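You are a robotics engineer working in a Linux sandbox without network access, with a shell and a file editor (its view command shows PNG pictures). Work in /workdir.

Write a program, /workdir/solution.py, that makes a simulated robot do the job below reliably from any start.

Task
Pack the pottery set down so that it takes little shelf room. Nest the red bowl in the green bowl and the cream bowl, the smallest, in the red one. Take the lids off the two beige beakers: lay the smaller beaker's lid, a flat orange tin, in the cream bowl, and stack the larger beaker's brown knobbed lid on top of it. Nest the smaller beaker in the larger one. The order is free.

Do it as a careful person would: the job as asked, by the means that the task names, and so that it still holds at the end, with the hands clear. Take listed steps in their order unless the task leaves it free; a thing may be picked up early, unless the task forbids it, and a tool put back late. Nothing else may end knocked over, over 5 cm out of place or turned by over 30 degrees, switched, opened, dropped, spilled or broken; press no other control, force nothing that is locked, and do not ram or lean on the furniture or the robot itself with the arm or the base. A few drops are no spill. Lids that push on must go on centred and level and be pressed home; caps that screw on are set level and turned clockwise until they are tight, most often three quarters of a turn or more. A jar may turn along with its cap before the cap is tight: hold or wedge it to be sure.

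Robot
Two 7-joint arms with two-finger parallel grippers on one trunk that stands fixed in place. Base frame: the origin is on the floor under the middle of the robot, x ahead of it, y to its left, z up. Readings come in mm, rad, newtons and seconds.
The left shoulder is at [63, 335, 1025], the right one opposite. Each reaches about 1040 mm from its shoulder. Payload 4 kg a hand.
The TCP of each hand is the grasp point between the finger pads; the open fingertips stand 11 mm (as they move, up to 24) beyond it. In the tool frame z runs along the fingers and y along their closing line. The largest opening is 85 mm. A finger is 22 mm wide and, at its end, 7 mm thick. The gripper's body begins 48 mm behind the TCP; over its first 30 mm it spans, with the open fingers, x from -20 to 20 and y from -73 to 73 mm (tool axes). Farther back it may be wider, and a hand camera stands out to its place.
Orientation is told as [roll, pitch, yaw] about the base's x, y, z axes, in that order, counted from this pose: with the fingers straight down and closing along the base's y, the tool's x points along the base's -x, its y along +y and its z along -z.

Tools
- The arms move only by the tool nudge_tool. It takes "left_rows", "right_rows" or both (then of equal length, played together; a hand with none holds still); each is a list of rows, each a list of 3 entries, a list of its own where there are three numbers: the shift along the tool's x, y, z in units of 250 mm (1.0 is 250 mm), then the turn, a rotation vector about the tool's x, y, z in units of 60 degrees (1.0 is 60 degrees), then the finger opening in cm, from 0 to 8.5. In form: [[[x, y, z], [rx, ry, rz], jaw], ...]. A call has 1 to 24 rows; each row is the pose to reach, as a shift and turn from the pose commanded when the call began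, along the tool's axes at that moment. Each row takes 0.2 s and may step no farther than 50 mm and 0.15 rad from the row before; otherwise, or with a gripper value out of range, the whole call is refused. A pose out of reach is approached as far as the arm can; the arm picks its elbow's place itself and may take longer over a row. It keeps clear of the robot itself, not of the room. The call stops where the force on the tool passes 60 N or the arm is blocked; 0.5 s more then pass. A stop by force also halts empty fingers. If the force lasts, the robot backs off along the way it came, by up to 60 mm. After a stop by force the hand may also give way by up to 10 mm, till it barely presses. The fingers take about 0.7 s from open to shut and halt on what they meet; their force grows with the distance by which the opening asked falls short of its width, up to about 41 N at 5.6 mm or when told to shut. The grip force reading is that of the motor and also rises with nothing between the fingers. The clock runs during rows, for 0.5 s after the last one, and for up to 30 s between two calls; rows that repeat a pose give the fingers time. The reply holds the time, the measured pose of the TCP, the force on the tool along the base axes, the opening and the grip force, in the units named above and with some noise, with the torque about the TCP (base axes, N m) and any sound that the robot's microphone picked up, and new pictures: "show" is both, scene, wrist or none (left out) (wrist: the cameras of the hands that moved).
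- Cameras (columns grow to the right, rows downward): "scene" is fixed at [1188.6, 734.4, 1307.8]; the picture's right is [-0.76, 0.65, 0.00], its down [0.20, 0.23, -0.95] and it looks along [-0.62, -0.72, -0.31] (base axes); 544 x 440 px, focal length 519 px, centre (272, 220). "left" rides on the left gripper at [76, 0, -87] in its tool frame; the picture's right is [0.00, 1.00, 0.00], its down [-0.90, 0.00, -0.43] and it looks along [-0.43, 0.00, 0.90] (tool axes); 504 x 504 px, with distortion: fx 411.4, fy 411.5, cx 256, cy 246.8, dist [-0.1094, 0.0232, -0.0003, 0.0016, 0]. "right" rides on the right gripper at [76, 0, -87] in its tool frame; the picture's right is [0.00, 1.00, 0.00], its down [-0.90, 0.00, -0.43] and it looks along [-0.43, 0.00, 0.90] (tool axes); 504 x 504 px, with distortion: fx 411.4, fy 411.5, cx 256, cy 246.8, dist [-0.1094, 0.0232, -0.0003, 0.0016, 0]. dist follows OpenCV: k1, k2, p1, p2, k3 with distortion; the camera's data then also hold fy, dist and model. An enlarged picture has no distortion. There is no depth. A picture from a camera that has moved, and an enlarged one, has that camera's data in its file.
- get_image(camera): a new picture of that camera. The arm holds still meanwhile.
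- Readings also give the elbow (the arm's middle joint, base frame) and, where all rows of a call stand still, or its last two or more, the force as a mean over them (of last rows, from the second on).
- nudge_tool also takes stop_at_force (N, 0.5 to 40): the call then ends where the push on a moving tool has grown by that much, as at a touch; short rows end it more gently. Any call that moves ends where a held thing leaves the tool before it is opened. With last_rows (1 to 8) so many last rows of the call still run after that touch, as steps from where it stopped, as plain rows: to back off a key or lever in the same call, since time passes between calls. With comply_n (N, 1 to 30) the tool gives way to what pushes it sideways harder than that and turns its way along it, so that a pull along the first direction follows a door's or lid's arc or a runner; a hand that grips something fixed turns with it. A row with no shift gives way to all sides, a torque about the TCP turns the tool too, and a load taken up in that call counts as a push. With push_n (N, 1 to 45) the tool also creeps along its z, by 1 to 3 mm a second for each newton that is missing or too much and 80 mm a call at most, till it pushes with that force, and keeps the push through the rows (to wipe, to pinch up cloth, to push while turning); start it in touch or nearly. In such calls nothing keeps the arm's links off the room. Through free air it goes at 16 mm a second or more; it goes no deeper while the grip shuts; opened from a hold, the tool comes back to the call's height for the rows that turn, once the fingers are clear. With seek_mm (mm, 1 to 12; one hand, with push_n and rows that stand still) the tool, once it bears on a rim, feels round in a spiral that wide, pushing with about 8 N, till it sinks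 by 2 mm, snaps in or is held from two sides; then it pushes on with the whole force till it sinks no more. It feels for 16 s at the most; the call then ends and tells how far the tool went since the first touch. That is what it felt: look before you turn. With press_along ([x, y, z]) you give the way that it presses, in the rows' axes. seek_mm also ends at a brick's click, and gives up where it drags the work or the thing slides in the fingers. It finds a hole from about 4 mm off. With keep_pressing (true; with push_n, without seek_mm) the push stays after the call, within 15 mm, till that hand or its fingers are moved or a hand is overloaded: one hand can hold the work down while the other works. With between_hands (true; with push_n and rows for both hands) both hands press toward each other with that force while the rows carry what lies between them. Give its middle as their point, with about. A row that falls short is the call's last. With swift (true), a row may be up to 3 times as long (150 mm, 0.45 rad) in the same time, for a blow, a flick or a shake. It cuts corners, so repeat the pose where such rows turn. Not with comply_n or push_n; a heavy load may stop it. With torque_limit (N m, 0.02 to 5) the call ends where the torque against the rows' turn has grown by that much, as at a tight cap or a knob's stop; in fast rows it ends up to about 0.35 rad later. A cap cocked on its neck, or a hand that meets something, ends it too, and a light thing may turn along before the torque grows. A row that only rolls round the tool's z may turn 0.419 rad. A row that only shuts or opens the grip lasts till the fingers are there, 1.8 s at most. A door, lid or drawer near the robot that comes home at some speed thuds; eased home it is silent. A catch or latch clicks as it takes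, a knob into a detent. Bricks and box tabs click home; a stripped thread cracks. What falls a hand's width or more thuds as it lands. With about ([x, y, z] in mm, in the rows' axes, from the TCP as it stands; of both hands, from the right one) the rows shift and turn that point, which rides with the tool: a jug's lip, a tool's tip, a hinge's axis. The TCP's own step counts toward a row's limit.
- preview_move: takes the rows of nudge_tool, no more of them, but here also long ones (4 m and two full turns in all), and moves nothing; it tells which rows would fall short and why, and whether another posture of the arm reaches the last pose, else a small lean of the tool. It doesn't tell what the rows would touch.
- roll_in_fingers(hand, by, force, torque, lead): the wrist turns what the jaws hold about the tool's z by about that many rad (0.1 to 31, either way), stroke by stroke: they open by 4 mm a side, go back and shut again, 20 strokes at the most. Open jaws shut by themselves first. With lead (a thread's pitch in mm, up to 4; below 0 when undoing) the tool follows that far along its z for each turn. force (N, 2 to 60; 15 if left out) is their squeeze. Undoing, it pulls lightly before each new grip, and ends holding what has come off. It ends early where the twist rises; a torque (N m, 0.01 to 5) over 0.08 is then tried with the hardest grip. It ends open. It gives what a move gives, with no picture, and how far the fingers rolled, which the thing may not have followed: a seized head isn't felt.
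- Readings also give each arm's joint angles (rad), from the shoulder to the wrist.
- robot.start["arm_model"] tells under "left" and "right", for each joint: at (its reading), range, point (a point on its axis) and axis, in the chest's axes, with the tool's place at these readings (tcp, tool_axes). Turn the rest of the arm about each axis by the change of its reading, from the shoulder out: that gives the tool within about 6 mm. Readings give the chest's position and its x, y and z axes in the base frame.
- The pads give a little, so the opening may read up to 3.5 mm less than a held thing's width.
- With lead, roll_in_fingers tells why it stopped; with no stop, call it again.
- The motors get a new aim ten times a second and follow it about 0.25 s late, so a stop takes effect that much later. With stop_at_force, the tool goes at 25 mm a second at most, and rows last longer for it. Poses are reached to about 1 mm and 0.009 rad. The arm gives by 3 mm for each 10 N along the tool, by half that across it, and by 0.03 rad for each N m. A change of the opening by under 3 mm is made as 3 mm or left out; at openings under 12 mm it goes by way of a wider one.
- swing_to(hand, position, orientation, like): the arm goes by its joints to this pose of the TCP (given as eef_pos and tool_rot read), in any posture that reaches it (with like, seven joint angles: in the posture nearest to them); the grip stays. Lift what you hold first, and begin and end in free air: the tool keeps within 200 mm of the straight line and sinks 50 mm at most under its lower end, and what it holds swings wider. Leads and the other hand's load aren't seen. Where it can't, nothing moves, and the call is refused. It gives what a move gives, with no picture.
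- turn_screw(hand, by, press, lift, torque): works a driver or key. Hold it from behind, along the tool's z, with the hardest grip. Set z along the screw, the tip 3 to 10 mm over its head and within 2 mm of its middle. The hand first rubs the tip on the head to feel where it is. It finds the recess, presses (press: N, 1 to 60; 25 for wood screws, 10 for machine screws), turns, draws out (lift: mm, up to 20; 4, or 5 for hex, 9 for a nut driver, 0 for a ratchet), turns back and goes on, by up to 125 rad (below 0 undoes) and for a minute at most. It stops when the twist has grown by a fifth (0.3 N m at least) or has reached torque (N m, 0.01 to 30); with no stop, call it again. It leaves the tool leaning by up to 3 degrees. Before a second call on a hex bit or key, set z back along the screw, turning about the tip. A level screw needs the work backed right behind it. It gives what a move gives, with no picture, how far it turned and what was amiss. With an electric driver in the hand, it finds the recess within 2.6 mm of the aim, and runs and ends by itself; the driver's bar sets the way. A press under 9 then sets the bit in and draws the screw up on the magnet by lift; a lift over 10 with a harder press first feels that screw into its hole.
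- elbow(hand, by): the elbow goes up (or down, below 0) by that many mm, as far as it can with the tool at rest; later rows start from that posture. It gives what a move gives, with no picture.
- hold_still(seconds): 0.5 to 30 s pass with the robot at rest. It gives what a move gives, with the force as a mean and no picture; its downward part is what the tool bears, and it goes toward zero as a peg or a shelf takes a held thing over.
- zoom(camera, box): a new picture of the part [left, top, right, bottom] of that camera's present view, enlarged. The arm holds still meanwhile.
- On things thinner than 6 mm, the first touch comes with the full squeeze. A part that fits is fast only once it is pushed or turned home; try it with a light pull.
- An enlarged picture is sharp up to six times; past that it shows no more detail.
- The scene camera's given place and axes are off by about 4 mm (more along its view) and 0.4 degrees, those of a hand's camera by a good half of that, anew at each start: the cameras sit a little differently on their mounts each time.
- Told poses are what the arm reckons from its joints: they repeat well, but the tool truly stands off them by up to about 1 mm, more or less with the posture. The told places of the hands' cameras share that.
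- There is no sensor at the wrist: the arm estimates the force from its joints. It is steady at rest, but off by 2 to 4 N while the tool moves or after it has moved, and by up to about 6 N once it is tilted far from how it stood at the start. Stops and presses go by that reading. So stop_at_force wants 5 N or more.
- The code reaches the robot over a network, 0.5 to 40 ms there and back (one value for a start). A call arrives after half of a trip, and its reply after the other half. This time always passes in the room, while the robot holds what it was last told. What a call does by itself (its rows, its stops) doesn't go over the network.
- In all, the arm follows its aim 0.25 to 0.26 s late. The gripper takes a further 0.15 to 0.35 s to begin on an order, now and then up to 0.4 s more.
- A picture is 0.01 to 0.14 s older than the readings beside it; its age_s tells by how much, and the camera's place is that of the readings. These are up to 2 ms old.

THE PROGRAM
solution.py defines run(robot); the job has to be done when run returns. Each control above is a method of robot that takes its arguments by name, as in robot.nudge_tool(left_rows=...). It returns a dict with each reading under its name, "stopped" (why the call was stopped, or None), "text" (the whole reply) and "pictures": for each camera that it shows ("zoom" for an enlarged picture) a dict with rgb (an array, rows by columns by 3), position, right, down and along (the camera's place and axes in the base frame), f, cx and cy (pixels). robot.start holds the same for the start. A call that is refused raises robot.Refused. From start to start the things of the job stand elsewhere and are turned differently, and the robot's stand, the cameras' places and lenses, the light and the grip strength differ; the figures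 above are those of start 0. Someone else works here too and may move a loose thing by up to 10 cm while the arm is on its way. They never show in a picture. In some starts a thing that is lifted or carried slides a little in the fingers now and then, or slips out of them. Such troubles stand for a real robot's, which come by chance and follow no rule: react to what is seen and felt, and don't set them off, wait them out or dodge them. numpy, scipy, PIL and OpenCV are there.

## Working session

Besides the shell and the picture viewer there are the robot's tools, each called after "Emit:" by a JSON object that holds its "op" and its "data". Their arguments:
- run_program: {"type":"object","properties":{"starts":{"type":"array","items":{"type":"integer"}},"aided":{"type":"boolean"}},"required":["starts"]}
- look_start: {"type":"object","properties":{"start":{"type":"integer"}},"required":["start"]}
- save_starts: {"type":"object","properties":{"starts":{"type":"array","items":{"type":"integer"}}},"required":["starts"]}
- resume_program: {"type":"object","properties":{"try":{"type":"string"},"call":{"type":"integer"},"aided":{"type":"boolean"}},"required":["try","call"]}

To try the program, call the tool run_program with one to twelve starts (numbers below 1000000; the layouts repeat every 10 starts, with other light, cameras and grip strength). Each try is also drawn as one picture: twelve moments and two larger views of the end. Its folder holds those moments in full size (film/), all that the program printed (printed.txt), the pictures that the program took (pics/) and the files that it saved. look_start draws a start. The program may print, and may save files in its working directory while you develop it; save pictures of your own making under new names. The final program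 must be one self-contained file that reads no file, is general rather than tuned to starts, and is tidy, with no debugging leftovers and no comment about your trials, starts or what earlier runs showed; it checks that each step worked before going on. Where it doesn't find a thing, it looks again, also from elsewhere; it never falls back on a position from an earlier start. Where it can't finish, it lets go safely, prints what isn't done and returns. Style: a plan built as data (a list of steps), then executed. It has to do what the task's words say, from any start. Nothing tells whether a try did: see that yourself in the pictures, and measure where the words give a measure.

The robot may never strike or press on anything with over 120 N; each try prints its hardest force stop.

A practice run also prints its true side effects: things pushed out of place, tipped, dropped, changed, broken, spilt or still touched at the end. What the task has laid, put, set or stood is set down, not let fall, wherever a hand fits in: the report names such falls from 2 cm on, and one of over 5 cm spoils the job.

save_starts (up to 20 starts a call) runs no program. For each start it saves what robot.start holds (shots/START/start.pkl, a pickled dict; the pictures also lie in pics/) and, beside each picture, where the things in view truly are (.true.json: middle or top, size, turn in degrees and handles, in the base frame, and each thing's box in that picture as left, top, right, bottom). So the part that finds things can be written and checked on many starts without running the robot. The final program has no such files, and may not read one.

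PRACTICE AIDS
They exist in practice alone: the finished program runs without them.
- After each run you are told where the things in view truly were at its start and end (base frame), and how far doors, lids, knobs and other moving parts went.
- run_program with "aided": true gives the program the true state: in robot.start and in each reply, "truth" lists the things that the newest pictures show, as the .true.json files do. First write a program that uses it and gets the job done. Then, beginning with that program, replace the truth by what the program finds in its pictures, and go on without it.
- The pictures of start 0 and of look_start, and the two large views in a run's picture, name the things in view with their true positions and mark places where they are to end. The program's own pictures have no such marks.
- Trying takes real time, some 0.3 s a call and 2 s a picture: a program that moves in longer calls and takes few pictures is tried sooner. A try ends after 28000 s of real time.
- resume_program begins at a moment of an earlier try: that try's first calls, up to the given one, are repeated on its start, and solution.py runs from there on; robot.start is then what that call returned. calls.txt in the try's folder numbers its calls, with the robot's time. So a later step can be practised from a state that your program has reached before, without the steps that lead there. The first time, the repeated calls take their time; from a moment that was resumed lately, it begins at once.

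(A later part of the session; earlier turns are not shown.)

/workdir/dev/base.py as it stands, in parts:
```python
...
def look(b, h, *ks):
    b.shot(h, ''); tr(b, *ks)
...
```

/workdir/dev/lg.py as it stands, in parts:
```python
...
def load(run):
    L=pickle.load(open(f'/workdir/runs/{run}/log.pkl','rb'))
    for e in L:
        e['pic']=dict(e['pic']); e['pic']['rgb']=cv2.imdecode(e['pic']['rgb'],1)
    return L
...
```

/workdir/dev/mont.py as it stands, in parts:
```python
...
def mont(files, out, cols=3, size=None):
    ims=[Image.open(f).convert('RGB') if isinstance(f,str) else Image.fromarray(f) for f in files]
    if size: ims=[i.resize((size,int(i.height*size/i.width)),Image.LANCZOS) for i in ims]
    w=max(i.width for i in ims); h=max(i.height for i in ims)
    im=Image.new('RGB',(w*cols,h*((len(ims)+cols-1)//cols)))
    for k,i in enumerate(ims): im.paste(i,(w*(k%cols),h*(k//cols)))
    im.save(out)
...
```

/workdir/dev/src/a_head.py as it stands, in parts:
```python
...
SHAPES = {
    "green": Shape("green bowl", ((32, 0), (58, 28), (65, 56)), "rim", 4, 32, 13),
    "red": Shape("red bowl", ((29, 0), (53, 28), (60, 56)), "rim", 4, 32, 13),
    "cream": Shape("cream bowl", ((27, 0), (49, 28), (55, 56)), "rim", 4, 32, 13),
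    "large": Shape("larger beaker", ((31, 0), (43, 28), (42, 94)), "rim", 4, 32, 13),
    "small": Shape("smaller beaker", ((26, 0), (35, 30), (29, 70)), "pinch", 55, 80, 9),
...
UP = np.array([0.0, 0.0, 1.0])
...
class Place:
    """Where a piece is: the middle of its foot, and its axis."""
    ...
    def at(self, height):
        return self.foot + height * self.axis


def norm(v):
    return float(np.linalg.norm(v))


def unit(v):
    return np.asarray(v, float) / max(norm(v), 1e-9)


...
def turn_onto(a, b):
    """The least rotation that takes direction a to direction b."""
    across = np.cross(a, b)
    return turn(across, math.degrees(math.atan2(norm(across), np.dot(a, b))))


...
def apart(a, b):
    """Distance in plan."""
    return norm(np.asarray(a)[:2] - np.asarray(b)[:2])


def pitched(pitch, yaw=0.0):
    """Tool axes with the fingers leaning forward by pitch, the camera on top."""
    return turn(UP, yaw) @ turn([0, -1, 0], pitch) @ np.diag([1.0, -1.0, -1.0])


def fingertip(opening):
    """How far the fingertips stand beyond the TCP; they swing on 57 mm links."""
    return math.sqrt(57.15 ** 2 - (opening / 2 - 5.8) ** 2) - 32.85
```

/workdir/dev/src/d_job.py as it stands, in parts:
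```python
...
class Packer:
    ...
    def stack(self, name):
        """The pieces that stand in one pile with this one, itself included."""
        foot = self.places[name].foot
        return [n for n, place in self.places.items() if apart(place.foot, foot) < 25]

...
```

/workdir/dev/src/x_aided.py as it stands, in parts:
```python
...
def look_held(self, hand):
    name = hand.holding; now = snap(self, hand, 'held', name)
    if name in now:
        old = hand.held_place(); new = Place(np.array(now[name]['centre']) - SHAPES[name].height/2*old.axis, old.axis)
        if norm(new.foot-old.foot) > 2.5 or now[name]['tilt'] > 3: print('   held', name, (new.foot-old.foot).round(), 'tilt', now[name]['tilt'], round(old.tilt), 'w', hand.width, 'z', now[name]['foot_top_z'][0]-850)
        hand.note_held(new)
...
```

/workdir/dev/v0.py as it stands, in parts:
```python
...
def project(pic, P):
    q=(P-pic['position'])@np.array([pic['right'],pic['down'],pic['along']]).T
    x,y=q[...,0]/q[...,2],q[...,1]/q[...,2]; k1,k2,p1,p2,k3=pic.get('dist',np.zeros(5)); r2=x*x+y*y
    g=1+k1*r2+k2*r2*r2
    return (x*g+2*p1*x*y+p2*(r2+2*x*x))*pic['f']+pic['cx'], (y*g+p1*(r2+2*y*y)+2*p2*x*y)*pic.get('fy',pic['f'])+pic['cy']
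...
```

View /tmp/m.png

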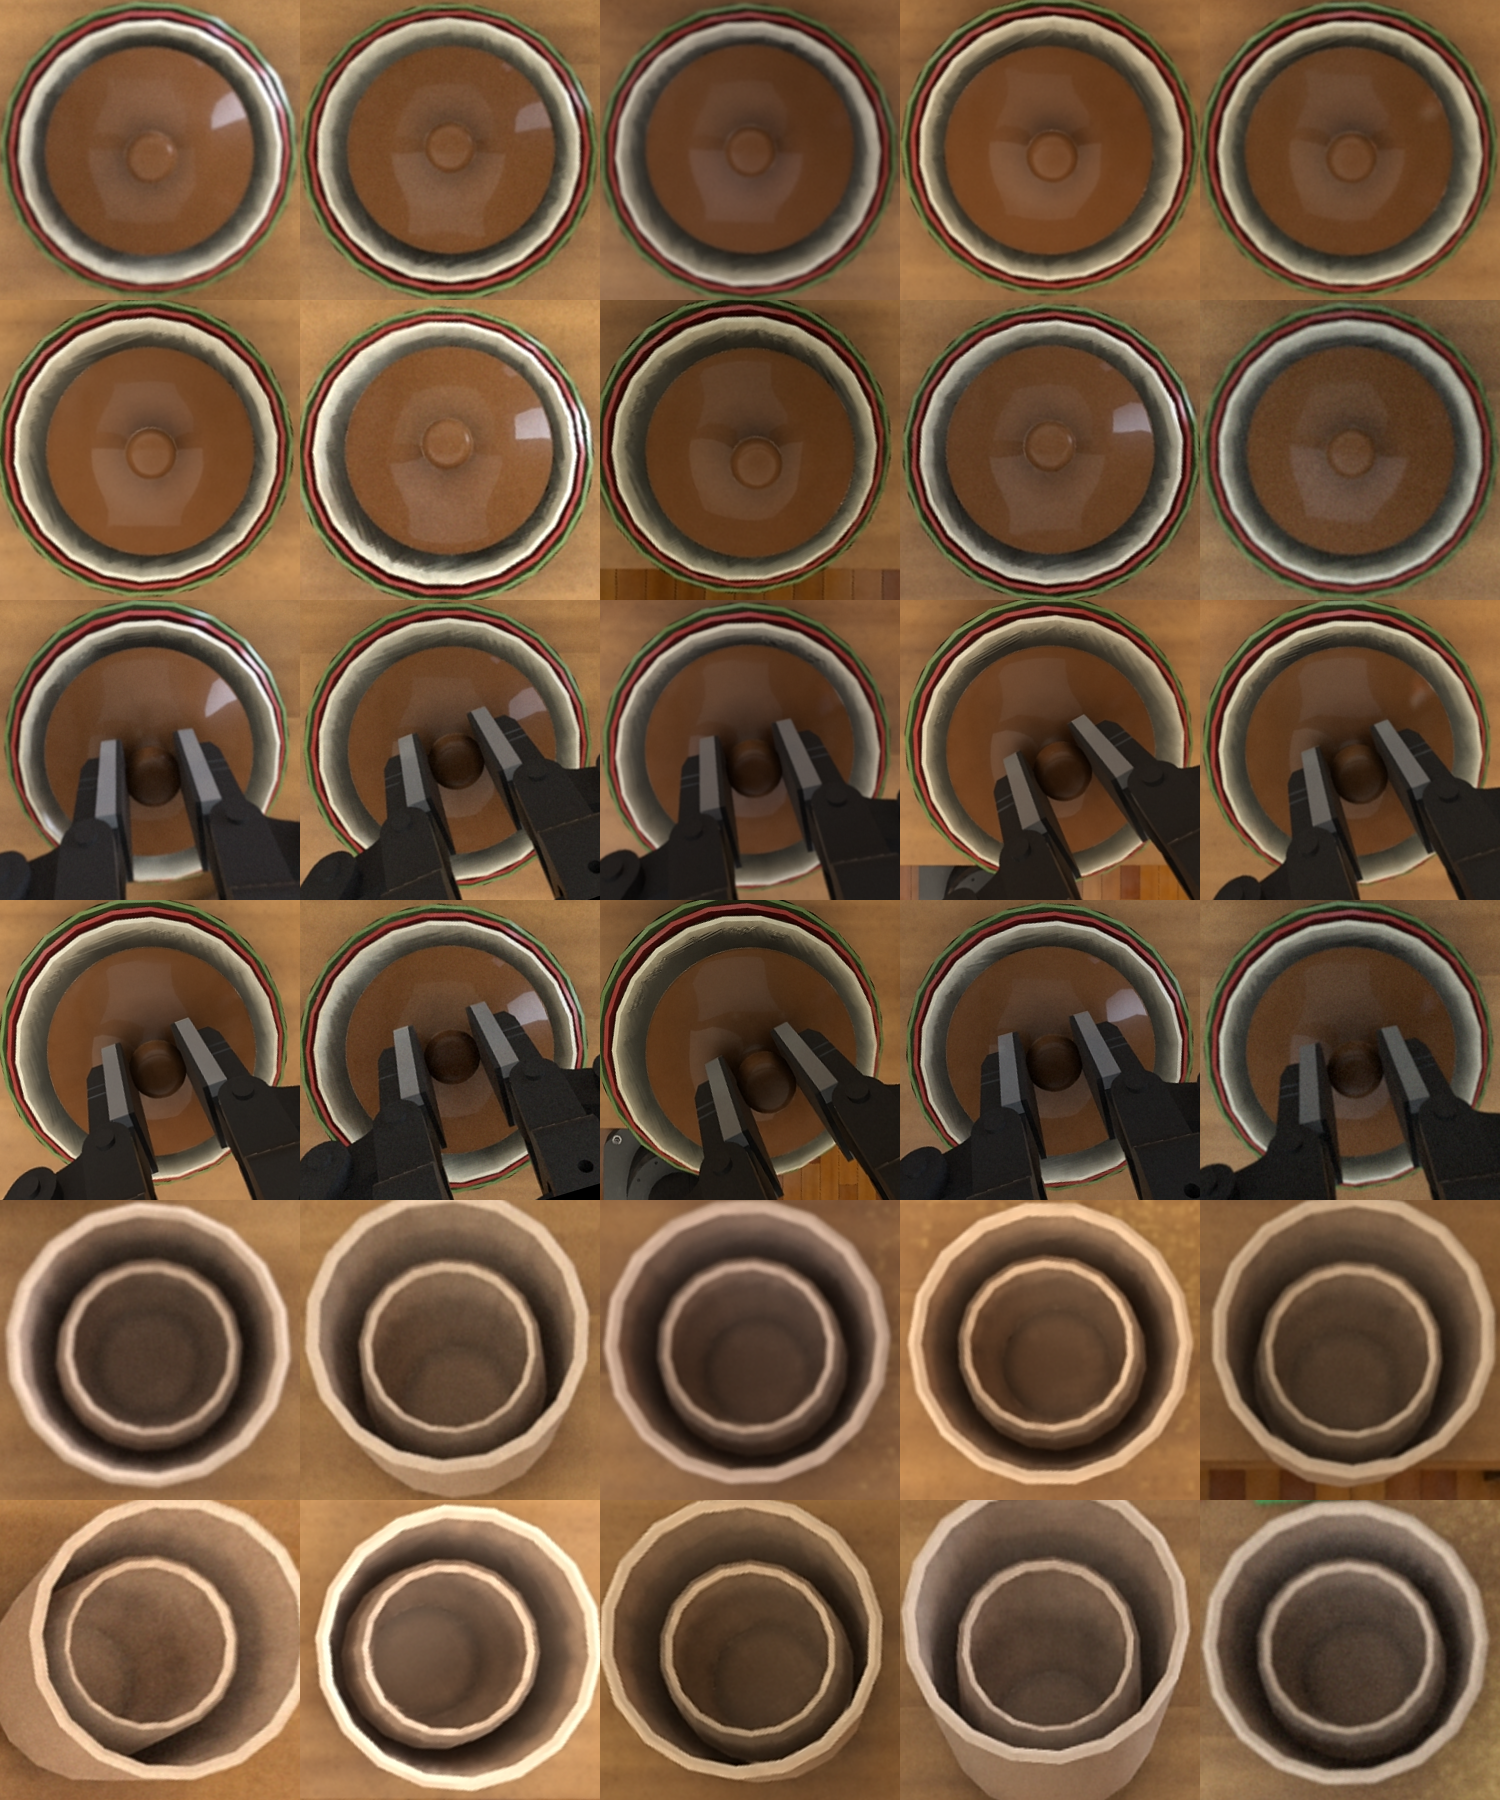

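```bash
cd /workdir/dev; cat > src/b_vision.py <<'E'
# ----------------------------------------------------------------------------------------------
# Seeing: every piece is found by the circles of its rim
# ----------------------------------------------------------------------------------------------

@dataclass(frozen=True)
class Edge:
    """A circle on a piece. Outward over it, one of the tints (weights of log R, G, B) falls."""
    radius: float
    height: float
    tints: tuple

    def fall(self, inner, outer):
        return ((inner - outer) @ np.float32(self.tints).T).max(axis=-1) / 0.3


@dataclass(frozen=True)
class Look:
    """How a piece shows in a picture."""
    hue: tuple              # log(red / green) and log(green / blue) inside the rim
    edges: tuple


DARKER, PALER = ((0, -1.5, 0),), ((0, 0, 1),)
LOOKS = {
    "green": Look((-0.13, 0.46), (Edge(64.8, 54, ((-2, 2, 0),)),)),
    "red": Look((0.96, 0.07), (Edge(59.7, 54, ((1, -2, 1),)),)),
    "cream": Look((0.07, 0.17), (Edge(54.9, 54, PALER),)),
    "large": Look((0.25, 0.25), (Edge(39.8, 94, DARKER), Edge(44.2, 93.5, PALER))),
    "small": Look((0.25, 0.25), (Edge(26.0, 70, DARKER), Edge(30.1, 70, PALER))),
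    "tin": Look((0.55, 0.74), (Edge(32.2, 30, ((1, 0, -1),)),)),
    "lid": Look((0.40, 0.45), (Edge(43.2, 7, ((1, -2, 0), (1, 0, -1))),)),
}

# Edges of a fully open finger in the tool frame: two ends, and the way to the brighter side.
FINGER_EDGES = (((11, 43.7, -24), (11, 43.7, 4), (0, 1, 0)),
                ((11, 44.7, -26.1), (11, 47.5, -26.1), (0, 0, 1.5)),
                ((-11, 42.6, -22), (-11, 42.6, 6), (0, -1, 0)),
                ((-8, 42.6, 11.2), (6, 42.6, 11.2), (0, -1, 0)))


@dataclass
class Sighting:
    place: Place
    seen: float             # share of the rim that nothing hides
    match: float            # share of that which shows as an edge where it should

    @property
    def merit(self):
        return self.match * math.sqrt(self.seen)


class View:
    """One picture, with its camera and with what is known to hide things in it."""

    def __init__(self, picture, offset=0.0):
        self.origin = np.asarray(picture["position"], float) + offset
        self.axes = np.array([picture[k] for k in ("right", "down", "along")], float)
        self.focal = np.float32([picture["f"], picture.get("fy", picture["f"])])
        self.centre = np.float32([picture["cx"], picture["cy"]])
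        self.lens = [float(k) for k in picture.get("dist", (0, 0, 0, 0))[:4]]
        self.colours = np.log(cv2.GaussianBlur(np.float32(picture["rgb"]), (0, 0), 0.8) + 12)
        self.free = np.ones(self.colours.shape[:2], np.float32)

    def pixels(self, points):
        local = np.float32(points - self.origin) @ np.float32(self.axes.T)
        depth = np.maximum(local[..., 2], 1)
        x, y = (np.clip(local[..., k] / depth, -1.0, 1.0) for k in (0, 1))
        k1, k2, p1, p2 = self.lens
        r2 = x * x + y * y
        gain = 1 + r2 * (k1 + k2 * r2)
        x, y = (x * gain + 2 * p1 * x * y + p2 * (r2 + 2 * x * x),
                y * gain + 2 * p2 * x * y + p1 * (r2 + 2 * y * y))
        return np.stack([x, y], -1) * self.focal + self.centre

    def read(self, points):
        """(log colours, whether in plain view) at a table of points."""
        pixels = self.pixels(points)
        parts = np.array_split(pixels, 1 + len(pixels) // 30000)
        colours, free = (np.concatenate([cv2.remap(image, part, None, cv2.INTER_LINEAR) for part in parts])
                         for image in (self.colours, self.free))
        return colours, free > 0.99

    def grain(self, point):
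        """The size of a pixel there."""
        return norm(point - self.origin) / float(self.focal[0])

    def hide(self, points):
        """Disregard the part of the picture that the convex body round these points covers."""
        cv2.fillConvexPoly(self.free, cv2.convexHull(np.int32(self.pixels(points))), 0)

    def hide_piece(self, name, place):
        self.hide(np.vstack([place.at(z) + (r + 2) * spokes(place.axis, 24) for r, z in SHAPES[name].outline]))

    def hide_fingers(self, pose, opening):
        tcp, axes = pose
        tip, half = fingertip(opening), opening / 2
        pad = ((12, half - 1, tip + 1), (12, half + 8, tip + 1), (12, half - 1, tip - 60), (14, half + 17, tip - 25))
        link = ((15, half + 2, tip - 38), (16, half + 26, tip - 36), (20, half / 2 + 52, -60), (20, half / 2, -60))
        for part, side in itertools.product((pad, link), (1, -1)):
            self.hide(tcp + np.vstack([np.multiply(part, (s, side, 1)) for s in (1, -1)]) @ axes.T)


def camera_offset(view, pose):
    """How far the camera sits off its told place (tool axes), judged by the open fingers."""
    tcp, axes = pose
    mirrors = ([1, 1, 1], [1, -1, 1])
    points = np.vstack([np.linspace(a, b, 10) * m for a, b, _ in FINGER_EDGES for m in mirrors])
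    across = np.vstack([np.tile(way, (10, 1)) * m for _, _, way in FINGER_EDGES for m in mirrors])
    offset = np.zeros(3)
    for step, width, enough in ((1.0, 0.8, 0.4), (0.2, 0.35, 1.5)):
        trials = offset + step * lattice(*[np.arange(-7, 8)] * 3)
        bright, dark = (view.read(tcp + (points + by * across - trials[:, None]) @ axes.T)[0][..., 1]
                        for by in (width, -width))
        offset = trials[np.minimum(bright - dark, enough).mean(axis=1).argmax()]
    return offset


def rough_scores(view, name, feet, turns, slack):
    """How well the rim shows for each of many guesses that are good to about slack mm."""
    rays = np.swapaxes(turns @ spokes(UP, 32).T, -1, -2)
    scores = []
    for edge in LOOKS[name].edges:
        centres = (feet + edge.height * turns[..., 2])[:, None]
        (inner, free_in), (outer, free_out) = (view.read(centres + (edge.radius + by) * rays)
                                               for by in (-slack, slack))
        scores.append(np.where(free_in & free_out, np.clip(edge.fall(inner, outer), -0.5, 1), 0.25).mean(axis=1))
    return np.mean(scores, axis=0)


def edge_points(view, edge, place, reach):
    """(points, strengths, share in view) of the best edge on each spoke, within reach of the circle."""
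    centre, rays = place.at(edge.height), spokes(place.axis, 80)
    step = view.grain(centre) / 2
    span = max(3, round(0.7 / step))
    count = math.ceil(reach / step)
    offsets = np.arange(-count - span, count + span + 1) * step
    colours, free = view.read(centre + (edge.radius + offsets)[:, None, None] * rays)
    inner, outer, offsets = slice(0, -2 * span), slice(2 * span, None), offsets[span:-span, None]
    fall = np.where(free[inner] & free[outer], edge.fall(colours[inner], colours[outer]), 0)
    best = np.argmax(fall * (1 - 0.5 * (offsets / reach) ** 2), axis=0)
    height = fall[best, np.arange(len(rays))]
    peak = np.clip(fall - 0.7 * height, 0, None) * (np.abs(offsets - offsets[best, 0]) < (span + 1) * step)
    found = (offsets * peak).sum(axis=0) / (peak.sum(axis=0) + 1e-9)
    seen = free[count:count + 2 * span + 1].all(axis=0)
    return (centre + (edge.radius + found)[:, None] * rays)[seen], np.clip(height, 0, 1)[seen], seen.mean()


def misses(origin, points, edge, place):
    """How far outside the circle the lines of sight through the points pass."""
    centre, sights = place.at(edge.height), points - origin
    hits = origin + sights * ((centre - origin) @ place.axis / (sights @ place.axis))[:, None]
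    return np.linalg.norm(hits - centre, axis=1) - edge.radius


def fit_rim(views, name, place, prior):
    """Sighting of the piece, from a place within a few mm; prior(place) gives further residuals."""
    edges = LOOKS[name].edges

    def moved(change):
        axis = unit(place.axis + change[3:] @ spokes(place.axis, 4)[:2] / 50)
        return Place(place.at(edges[0].height) + change[:3] - edges[0].height * axis, axis)

    def residuals(change):
        trial = moved(change)
        return np.concatenate([weight * misses(view.origin, points, edge, trial)
                               for view, edge, points, weight in found] + [prior(trial)])

    for reach in (4, 3, 2, 1.5, 1.5):
        found, seen, hits = [], [], []
        for view, edge in itertools.product(views, edges):
            slack = 0.6 + view.grain(place.foot)
            points, strength, share = edge_points(view, edge, place, reach * slack)
            miss = misses(view.origin, points, edge, place) / slack
            found.append((view, edge, points, strength / (1 + (2 * miss / reach) ** 2) / slack))
            seen.append(share)
            hits += list((strength > 0.35) & (np.abs(miss) < 0.9))
        place = moved(least_squares(residuals, np.zeros(5), max_nfev=4).x)
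    return Sighting(place, max(seen), float(np.mean(hits or 0)))


def hue_gaps(view, name, centres, rays):
    """How far the hue on rays from each centre is from the piece's, and from the likest other's."""
    colours, free = view.read(centres[:, None] + rays)
    hues = -np.diff(colours, axis=-1)
    gaps = {other: np.linalg.norm(hues - look.hue, axis=-1) for other, look in LOOKS.items()}
    return free & (gaps[name] < np.minimum(0.35, np.min(list(gaps.values()), axis=0) + 0.03)), free


def has_hue(view, name, centres, axis, count):
    """For each centre: whether what lies inside a rim round it is more like this piece than any other."""
    rays = (LOOKS[name].edges[0].radius - 6) * spokes(axis, count)
    alike, free = hue_gaps(view, name, centres, rays)
    return alike.sum(axis=1) > np.maximum(free.sum(axis=1) / 2, count / 12)


def best_sighting(view, name, feet, turns, slack, prior, tries=1):
    """The best fit that starts from one of the guesses; prior(start, place) holds it there."""
    scores = rough_scores(view, name, feet, turns, slack)
    turns = np.broadcast_to(turns, (len(feet), 3, 3))
    sightings = []
    for _ in range(tries):
        k = scores.argmax()
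        start = Place(feet[k], turns[k][:, 2])
        sightings.append(fit_rim([view], name, start, lambda place: prior(start, place)))
        scores[np.linalg.norm(feet - feet[k], axis=1) < 15] = -1
        if sightings[-1].merit > 0.85 or scores.max() < 0.4:
            break
    return max(sightings, key=lambda sighting: sighting.merit)


def find_standing(view, name, feet, firmness=0.3, covered=False):
    """Sighting of a piece that stands about upright on one of the foot places, or None."""
    height = LOOKS[name].edges[0].height
    if not covered:
        feet = feet[has_hue(view, name, feet + height * UP, UP, 8)]
    if not len(feet):
        return None

    def prior(start, place):
        return np.r_[40 * place.axis[:2], firmness * (place.at(height) - start.at(height))[2]]

    sighting = best_sighting(view, name, feet, np.eye(3), 2.5, prior, tries=3)
    place = sighting.place
    if sighting.match > 0.6 and sighting.seen > 0.15 and (
            covered or has_hue(view, name, place.at(height)[None], place.axis, 48)[0]):
        return sighting
    return None


def find_held(view, name, pose, last):
    """Sighting of the piece in the fingers, which may have slid or swung since it was last seen."""
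    tcp, axes = pose
    pivot = tcp + (fingertip(SHAPES[name].width) - 8) * axes[:, 2]
    by_rim = SHAPES[name].grip == "rim"
    spread = np.array([4, 1.5, 5, 2, 10, 8 if by_rim else 1])
    draws = np.random.default_rng(0).normal(size=(3000, 6)) * spread * np.linspace(0, 1.5, 3000)[:, None]
    turns = Rotation.from_rotvec(draws[:, 3:] @ axes.T, degrees=True).as_matrix()
    feet = pivot + draws[:, :3] @ axes.T + turns @ (last.foot - pivot)
    height = (pivot - last.foot) @ last.axis

    def prior(start, place):
        return np.r_[(place.at(height) - last.at(height)) @ axes / 12, (place.axis - last.axis) @ axes * [8, 25, 8]]

    sighting = best_sighting(view, name, feet, turns @ turn_onto(UP, last.axis), 2, prior, tries=2)
    rim = sighting.place.at(LOOKS[name].edges[0].height)
    if sighting.match > 0.55 and sighting.seen > 0.2 and has_hue(view, name, rim[None], sighting.place.axis, 48)[0]:
        return sighting
    return None


E
python3 - <<'E'
s=open('/workdir/dev/src/a_head.py').read()
s=s.replace('''def pitched(pitch''','''def spokes(axis, count):
    """Unit vectors all round an axis."""
    angles = np.linspace(0, 2 * math.pi, count, endpoint=False)
    return np.c_[np.cos(angles), np.sin(angles), np.zeros(count)] @ turn_onto(UP, axis).T


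def lattice(*ranges):
    """All combinations of the values, one in each row."""
    return np.stack(np.meshgrid(*ranges, indexing="ij"), -1).reshape(-1, len(ranges)).astype(float)


def pitched(pitch''')
open('/workdir/dev/src/a_head.py','w').write(s)
E
cat > v1.py <<'E'
import sys,time; from lg import *
exec(open('src/a_head.py').read()); exec(open('src/b_vision.py').read())
np.set_printoptions(precision=1,suppress=True,linewidth=200)
def tplace(k,t): return Place(np.array(t['centre'])-SHAPES[k].height/2*UP)
def loadcal(r):
    L=load(r); off={}
    for e in L[:4]: off.setdefault(e['hand'],[]).append(camera_offset(View(e['pic']),e['pose']))
    for e in L: e['off']=e['pose'][1]@np.mean(off[e['hand']],0)
    return L
def mkview(e):
    v=View(e['pic'],e['off']); v.hide_fingers(e['pose'],e['width']); return v
def draw(e,v,name,place,col=(0,255,255),im=None):
    im=e['pic']['rgb'].copy() if im is None else im
    for ed in LOOKS[name].edges:
        for p in v.pixels(place.at(ed.height)+ed.radius*spokes(place.axis,60)): cv2.circle(im,tuple(np.int32(p*8)),6,col,-1,cv2.LINE_AA,3)
    return im
def err(n,place,t): return place.at(SHAPES[n].height/2)-t['centre']
E
cat > v5.py <<'E'
exec(open('v1.py').read())
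st={}; bad=[]; T=[]
for r in RUNS:
    L=loadcal(r); last=None
    for i,e in enumerate(L):
        if e['kind']=='survey': continue
        v=mkview(e); n=e['name']; tcp,axes=e['pose']
        if e['holding']:
            h=e['holding']
            if last is None: last=e['held']
            t0=time.time(); s=find_held(v,h,e['pose'],Place(tcp+axes@last[0],axes@last[1])); T.append(time.time()-t0)
            if s is None: print('held lost',r,i,h); bad.append(e['pic']['rgb']); continue
            last=axes.T@(s.place.foot-tcp),axes.T@s.place.axis
            if e['kind']=='held' and h in e['now']:
                d=err(h,s.place,e['now'][h]); st.setdefault(('held',h),[]).append([*(d@axes),s.place.tilt-e['now'][h]['tilt'],s.seen*10,s.match*10])
                if norm(d)>4: print('held',r,i,h,d,round(s.place.tilt),e['now'][h]['tilt'],round(s.seen,2),round(s.match,2)); bad.append(draw(e,v,h,s.place))
            v.hide_piece(h,s.place)
        else: last=None
        if e['kind']=='at' and n in e['now']:
            g=e['places'][n][0]; rr=np.arange(-15,16,3.)
            g=tplace(n,e['now'][n]).foot+[4,-3,0]
            s=find_standing(v,n,g+lattice(rr,rr,[0] if e['holding'] else [-6,0,6]),2 if e['holding'] else 0.3)
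            if s is None: print('at lost',r,i,n,e['holding']); bad.append(draw(e,v,n,tplace(n,e['now'][n]))); continue
            d=err(n,s.place,e['now'][n]); st.setdefault(('peek' if e['holding'] else 'at',n),[]).append([*d,s.place.tilt-e['now'][n]['tilt'],s.seen*10,s.match*10])
            if norm(d)>4: print('at',r,i,n,d,round(s.place.tilt),e['now'][n]['tilt'],round(s.seen,2),round(s.match,2)); bad.append(draw(e,v,n,s.place))
for k,v in sorted(st.items()): v=np.array(v); print(k,len(v),'mean',v.mean(0),'sd',v.std(0),'min',v.min(0)[4:])
print(np.mean(T))
if bad: mont(bad[:12],'/tmp/m.png',4,440)
E
time python3 v5.py
```

```text
held 011_start0 10 red [ 2.7  4.7 -2.5] 6 2 0.39 0.74
held 011_start0 15 red [ 0.1 -4.2 -3.2] 2 2 0.34 0.78
held lost 011_start0 23 red
held lost 011_start0 24 red
held lost 011_start0 25 red
held 011_start0 26 red [  8.3  -5.8 -11.8] 4 10 0.64 0.73
at 011_start0 27 red [ 4.2 -4.8 -8.9] 3 10 1.0 0.72
at lost 011_start0 28 red None
at lost 011_start0 29 red None
held 011_start0 41 cream [-0.4 -4.4 -1.9] 6 2 0.44 0.83
held 011_start0 42 cream [-0.2 -5.4 -2.9] 6 2 0.44 0.83
at 011_start0 59 lid [ 2.5 -2.  11.5] 0 0 1.0 0.69
held lost 012_start1 42 lid
at 012_start1 43 lid [-1.8 -3.5 11.1] 0 0 1.0 0.8
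held 012_start3 7 red [-4.5  4.4 14.8] 4 4 0.26 0.95
held 012_start3 9 red [ 2.7 -1.  -3.7] 5 5 0.36 0.83
held 012_start3 14 red [ 5.5 -0.8 -4.6] 1 3 0.35 0.86
held 012_start3 15 red [ 5.6  1.4 -6.5] 1 3 0.38 0.73
held 012_start3 18 red [ 4.9  0.1 -5. ] 2 3 0.34 0.74
held 012_start3 22 cream [0.2 3.6 3. ] 6 4 0.48 0.74
held lost 012_start3 23 cream
held lost 012_start3 24 cream
at 012_start3 44 lid [-1.5 -1.2  9.9] 0 0 1.0 0.74
held 012_start4 12 red [ 3.7 -1.3 -1.7] 0 2 0.35 0.75
held 012_start4 13 red [ 4.6 -2.7 -2.8] 1 2 0.36 0.83
held 012_start4 15 red [ 5.1 -2.4 -3.7] 2 2 0.38 0.87
held 012_start4 16 red [ 5.8 -3.5 -4.8] 1 2 0.39 0.68
at 012_start4 17 red [-3.3 -2.2 -0.9] 0 0 1.0 1.0
at 011_start5 33 tin [-0.1  2.2  5. ] 3 9 1.0 0.99
at 011_start5 41 lid [-1.1 -2.4  9.4] 0 0 1.0 0.75
at lost 011_start5 42 small None
at 012_start6 35 lid [-2.6 -2.8 10.6] 0 0 1.0 0.84
held 012_start6 41 small [-2.8  4.2  1.4] 13 2 0.84 0.98
held 012_start6 42 small [-2.   3.8  1.3] 11 2 0.82 0.85
held 012_start6 43 small [-2.6  3.5  1. ] 10 1 0.85 0.9
held 012_start7 6 red [ 4.2  0.5 -2. ] 2 1 0.39 0.74
held 012_start8 6 red [ 2.1  5.  -2.3] 1 3 0.32 0.85
held 012_start8 7 red [ 4.   4.5 -4.6] 2 3 0.31 0.84
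held 012_start8 17 red [ 0.8  5.7 -5.2] 2 1 0.38 0.8
held 012_start8 42 lid [-0.4 -0.  14.3] 11 0 0.66 0.85
at 012_start8 43 lid [ 1.3 -2.5 11.5] 0 0 1.0 0.75
('at', 'cream') 31 mean [ 0.4 -0.3  0.2  0.3  8.9  9.9] sd [0.7 0.7 0.6 0.1 0.8 0.3] min [7.8 8.8]
('at', 'lid') 30 mean [-0.4 -0.6  1.7  0.2  9.5  9.2] sd [0.9 1.1 4.6 0.1 0.7 0.9] min [8.  6.9]
('at', 'red') 52 mean [-0.3 -0.5 -0.  -0.1  8.8  9.9] sd [1.  1.1 1.6 1.1 1.3 0.4] min [3.8 7.2]
('at', 'small') 29 mean [-0.1 -0.2  0.   0.  10.   8.7] sd [0.8 0.7 1.8 0.5 0.  0.8] min [10.  7.]
('at', 'tin') 30 mean [-0.1 -0.   1.5 -1.2 10.   9.9] sd [0.7 0.8 1.3 3.  0.  0.4] min [10.  8.]
('held', 'cream') 38 mean [ 0.3 -0.3 -0.2  0.3  4.5  9.3] sd [1.2 1.4 1.4 1.6 0.6 0.9] min [3.4 6.9]
('held', 'lid') 39 mean [ 0.   0.1 -0.8  1.3  6.8  9.6] sd [1.  0.4 2.1 1.8 0.3 0.4] min [6.2 8.5]
('held', 'red') 62 mean [-0.6 -0.5  0.8 -0.2  3.6  9.3] sd [1.5 1.9 3.6 1.2 0.5 1. ] min [2.6 6.8]
('held', 'small') 48 mean [ 0.2 -0.1 -0.5  1.6  8.2  9. ] sd [1.3 0.7 1.1 2.9 0.3 0.8] min [7.8 6.3]
('held', 'tin') 40 mean [ 1.2 -0.  -1.1  1.3  8.4 10. ] sd [0.6 0.4 0.4 1.  0.1 0. ] min [ 8.1 10. ]
('peek', 'cream') 10 mean [ 0.   0.1  0.1  0.5  6.4 10. ] sd [0.7 0.6 0.2 0.3 1.9 0. ] min [ 3. 10.]
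('peek', 'green') 15 mean [-0.1 -0.3 -0.   0.4  3.7  9.9] sd [0.7 0.7 0.  0.3 0.7 0.1] min [2.8 9.7]
('peek', 'large') 10 mean [-0.1  0.2 -0.   0.2  5.3  9.9] sd [0.6 0.6 0.1 0.1 1.6 0.1] min [1.9 9.5]
('peek', 'red') 9 mean [-0.2 -0.   0.1  0.7  5.8 10. ] sd [0.7 1.1 0.  0.4 1.2 0.1] min [3.4 9.8]
('peek', 'tin') 10 mean [-0.3  0.6  0.1 -3.5  9.1  9.7] sd [0.7 0.7 0.2 4.2 1.  1. ] min [7.4 6.8]
0.049327049521203654
real	0m28.514s
user	0m26.362s
sys	0m0.865s
```

View /tmp/m.png

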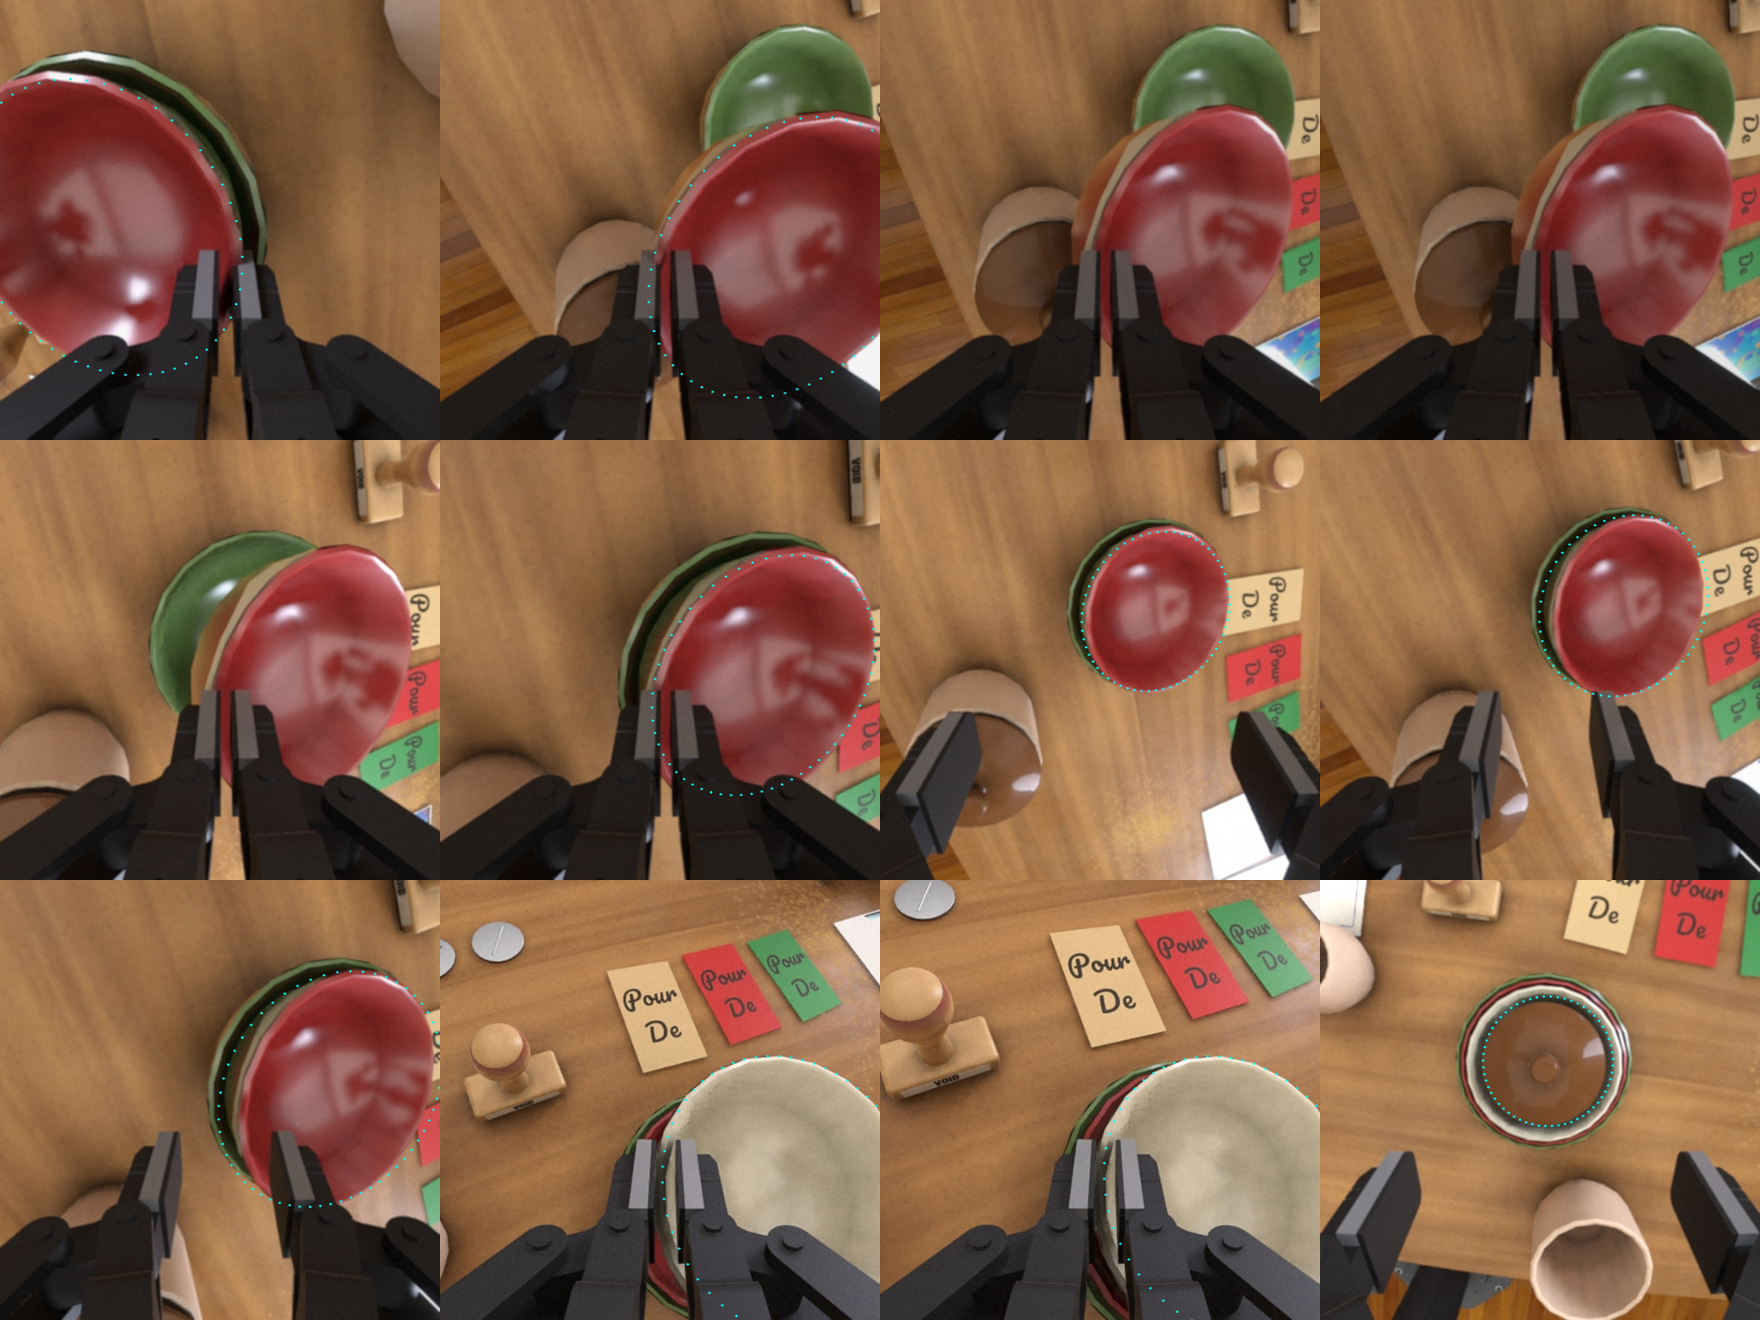

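```bash
cd /workdir/dev; cat > v6.py <<'E'
exec(open('v1.py').read())
import matplotlib; matplotlib.use('Agg')
E
python3 -c "import matplotlib" 2>&1 | tail -1
cat > v6.py <<'E'
exec(open('v1.py').read())
CAL=pickle.load(open('cal.pkl','rb'))
np.set_printoptions(precision=2)
data={}
for r in RUNS:
    L=loadcal(r)
    for i,e in enumerate(L):
        if e['holding'] and e['kind']=='at': continue
        c=CAL[r,e['hand']]; v=View(e['pic'],e['pose'][1]@c[:3]); v.axes=v.axes@Rotation.from_rotvec(e['pose'][1]@np.radians(c[3:])).as_matrix().T
        v.hide_fingers(e['pose'],e['width'])
        if e['holding']:
            if e['holding'] not in e['now']: continue
            a=e['pose'][1]@e['held'][1]; v.hide_piece(e['holding'],Place(np.array(e['now'][e['holding']]['centre'])-SHAPES[e['holding']].height/2*a,a))
        for n,t in e['now'].items():
            if n not in LOOKS or n==e['holding'] or t['tilt']>0: continue
            if any(m in LOOKS and m!=n and m!=e['holding'] and apart(u['centre'],t['centre'])<20 and u['foot_top_z'][1]>t['foot_top_z'][1] for m,u in e['truth'].items()): continue
            p=tplace(n,t)
            if v.grain(p.foot)>0.95: continue
            for k,ed in enumerate(LOOKS[n].edges):
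                pts,st,_=edge_points(v,ed,p,4)
                pts=pts[st>0.6]
                if not len(pts): continue
                rad=pts-p.at(ed.height); rad/=np.linalg.norm(rad,axis=1)[:,None]; s=((pts-v.origin)*rad).sum(1)/(v.origin-pts)[:,2]
                data.setdefault((n,k),[]).append(np.c_[s,misses(v.origin,pts,ed,p)])
B=np.arange(-1.3,1.31,.2); print('          ',(B[1:]+B[:-1])/2)
for k,d in data.items():
    d=np.vstack(d); print(f'{k[0]:6}',k[1],np.array([np.median(d[(d[:,0]>a)&(d[:,0]<=b),1]) if ((d[:,0]>a)&(d[:,0]<=b)).sum()>25 else np.nan for a,b in zip(B,B[1:])]))
E
python3 v6.py
```

```text
ModuleNotFoundError: No module named 'matplotlib'
           [-1.2 -1.  -0.8 -0.6 -0.4 -0.2 -0.   0.2  0.4  0.6  0.8  1.   1.2]
red    0 [  nan   nan   nan   nan -0.51  0.36  0.3   0.02 -0.1  -0.33 -0.14 -0.01  0.27]
green  0 [  nan   nan   nan   nan -0.36 -0.28 -0.23 -0.11 -0.08   nan  0.     nan   nan]
lid    0 [  nan   nan  2.8   0.14  0.15 -0.1  -0.34 -0.09  0.08  0.41  0.24  1.11   nan]
tin    0 [  nan   nan   nan -0.6  -0.15 -0.26  0.07  0.3   0.45  0.69  1.25   nan   nan]
cream  0 [  nan   nan   nan  0.58  0.11 -0.01  0.11  0.05 -0.07  0.04  0.13  0.21  0.15]
large  0 [  nan   nan   nan  0.19  0.17 -0.01 -0.25 -0.08 -0.24 -0.42 -0.1    nan   nan]
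large  1 [  nan   nan   nan  0.04  0.06 -0.06  0.   -0.04 -0.07 -0.13  0.31   nan   nan]
small  0 [ 1.38  1.1   0.84  0.7   0.31  0.02 -0.06  0.01 -0.05 -0.29 -0.69   nan   nan]
small  1 [  nan   nan   nan   nan   nan  2.34  1.54  0.23  0.21 -0.04 -0.7    nan   nan]
```

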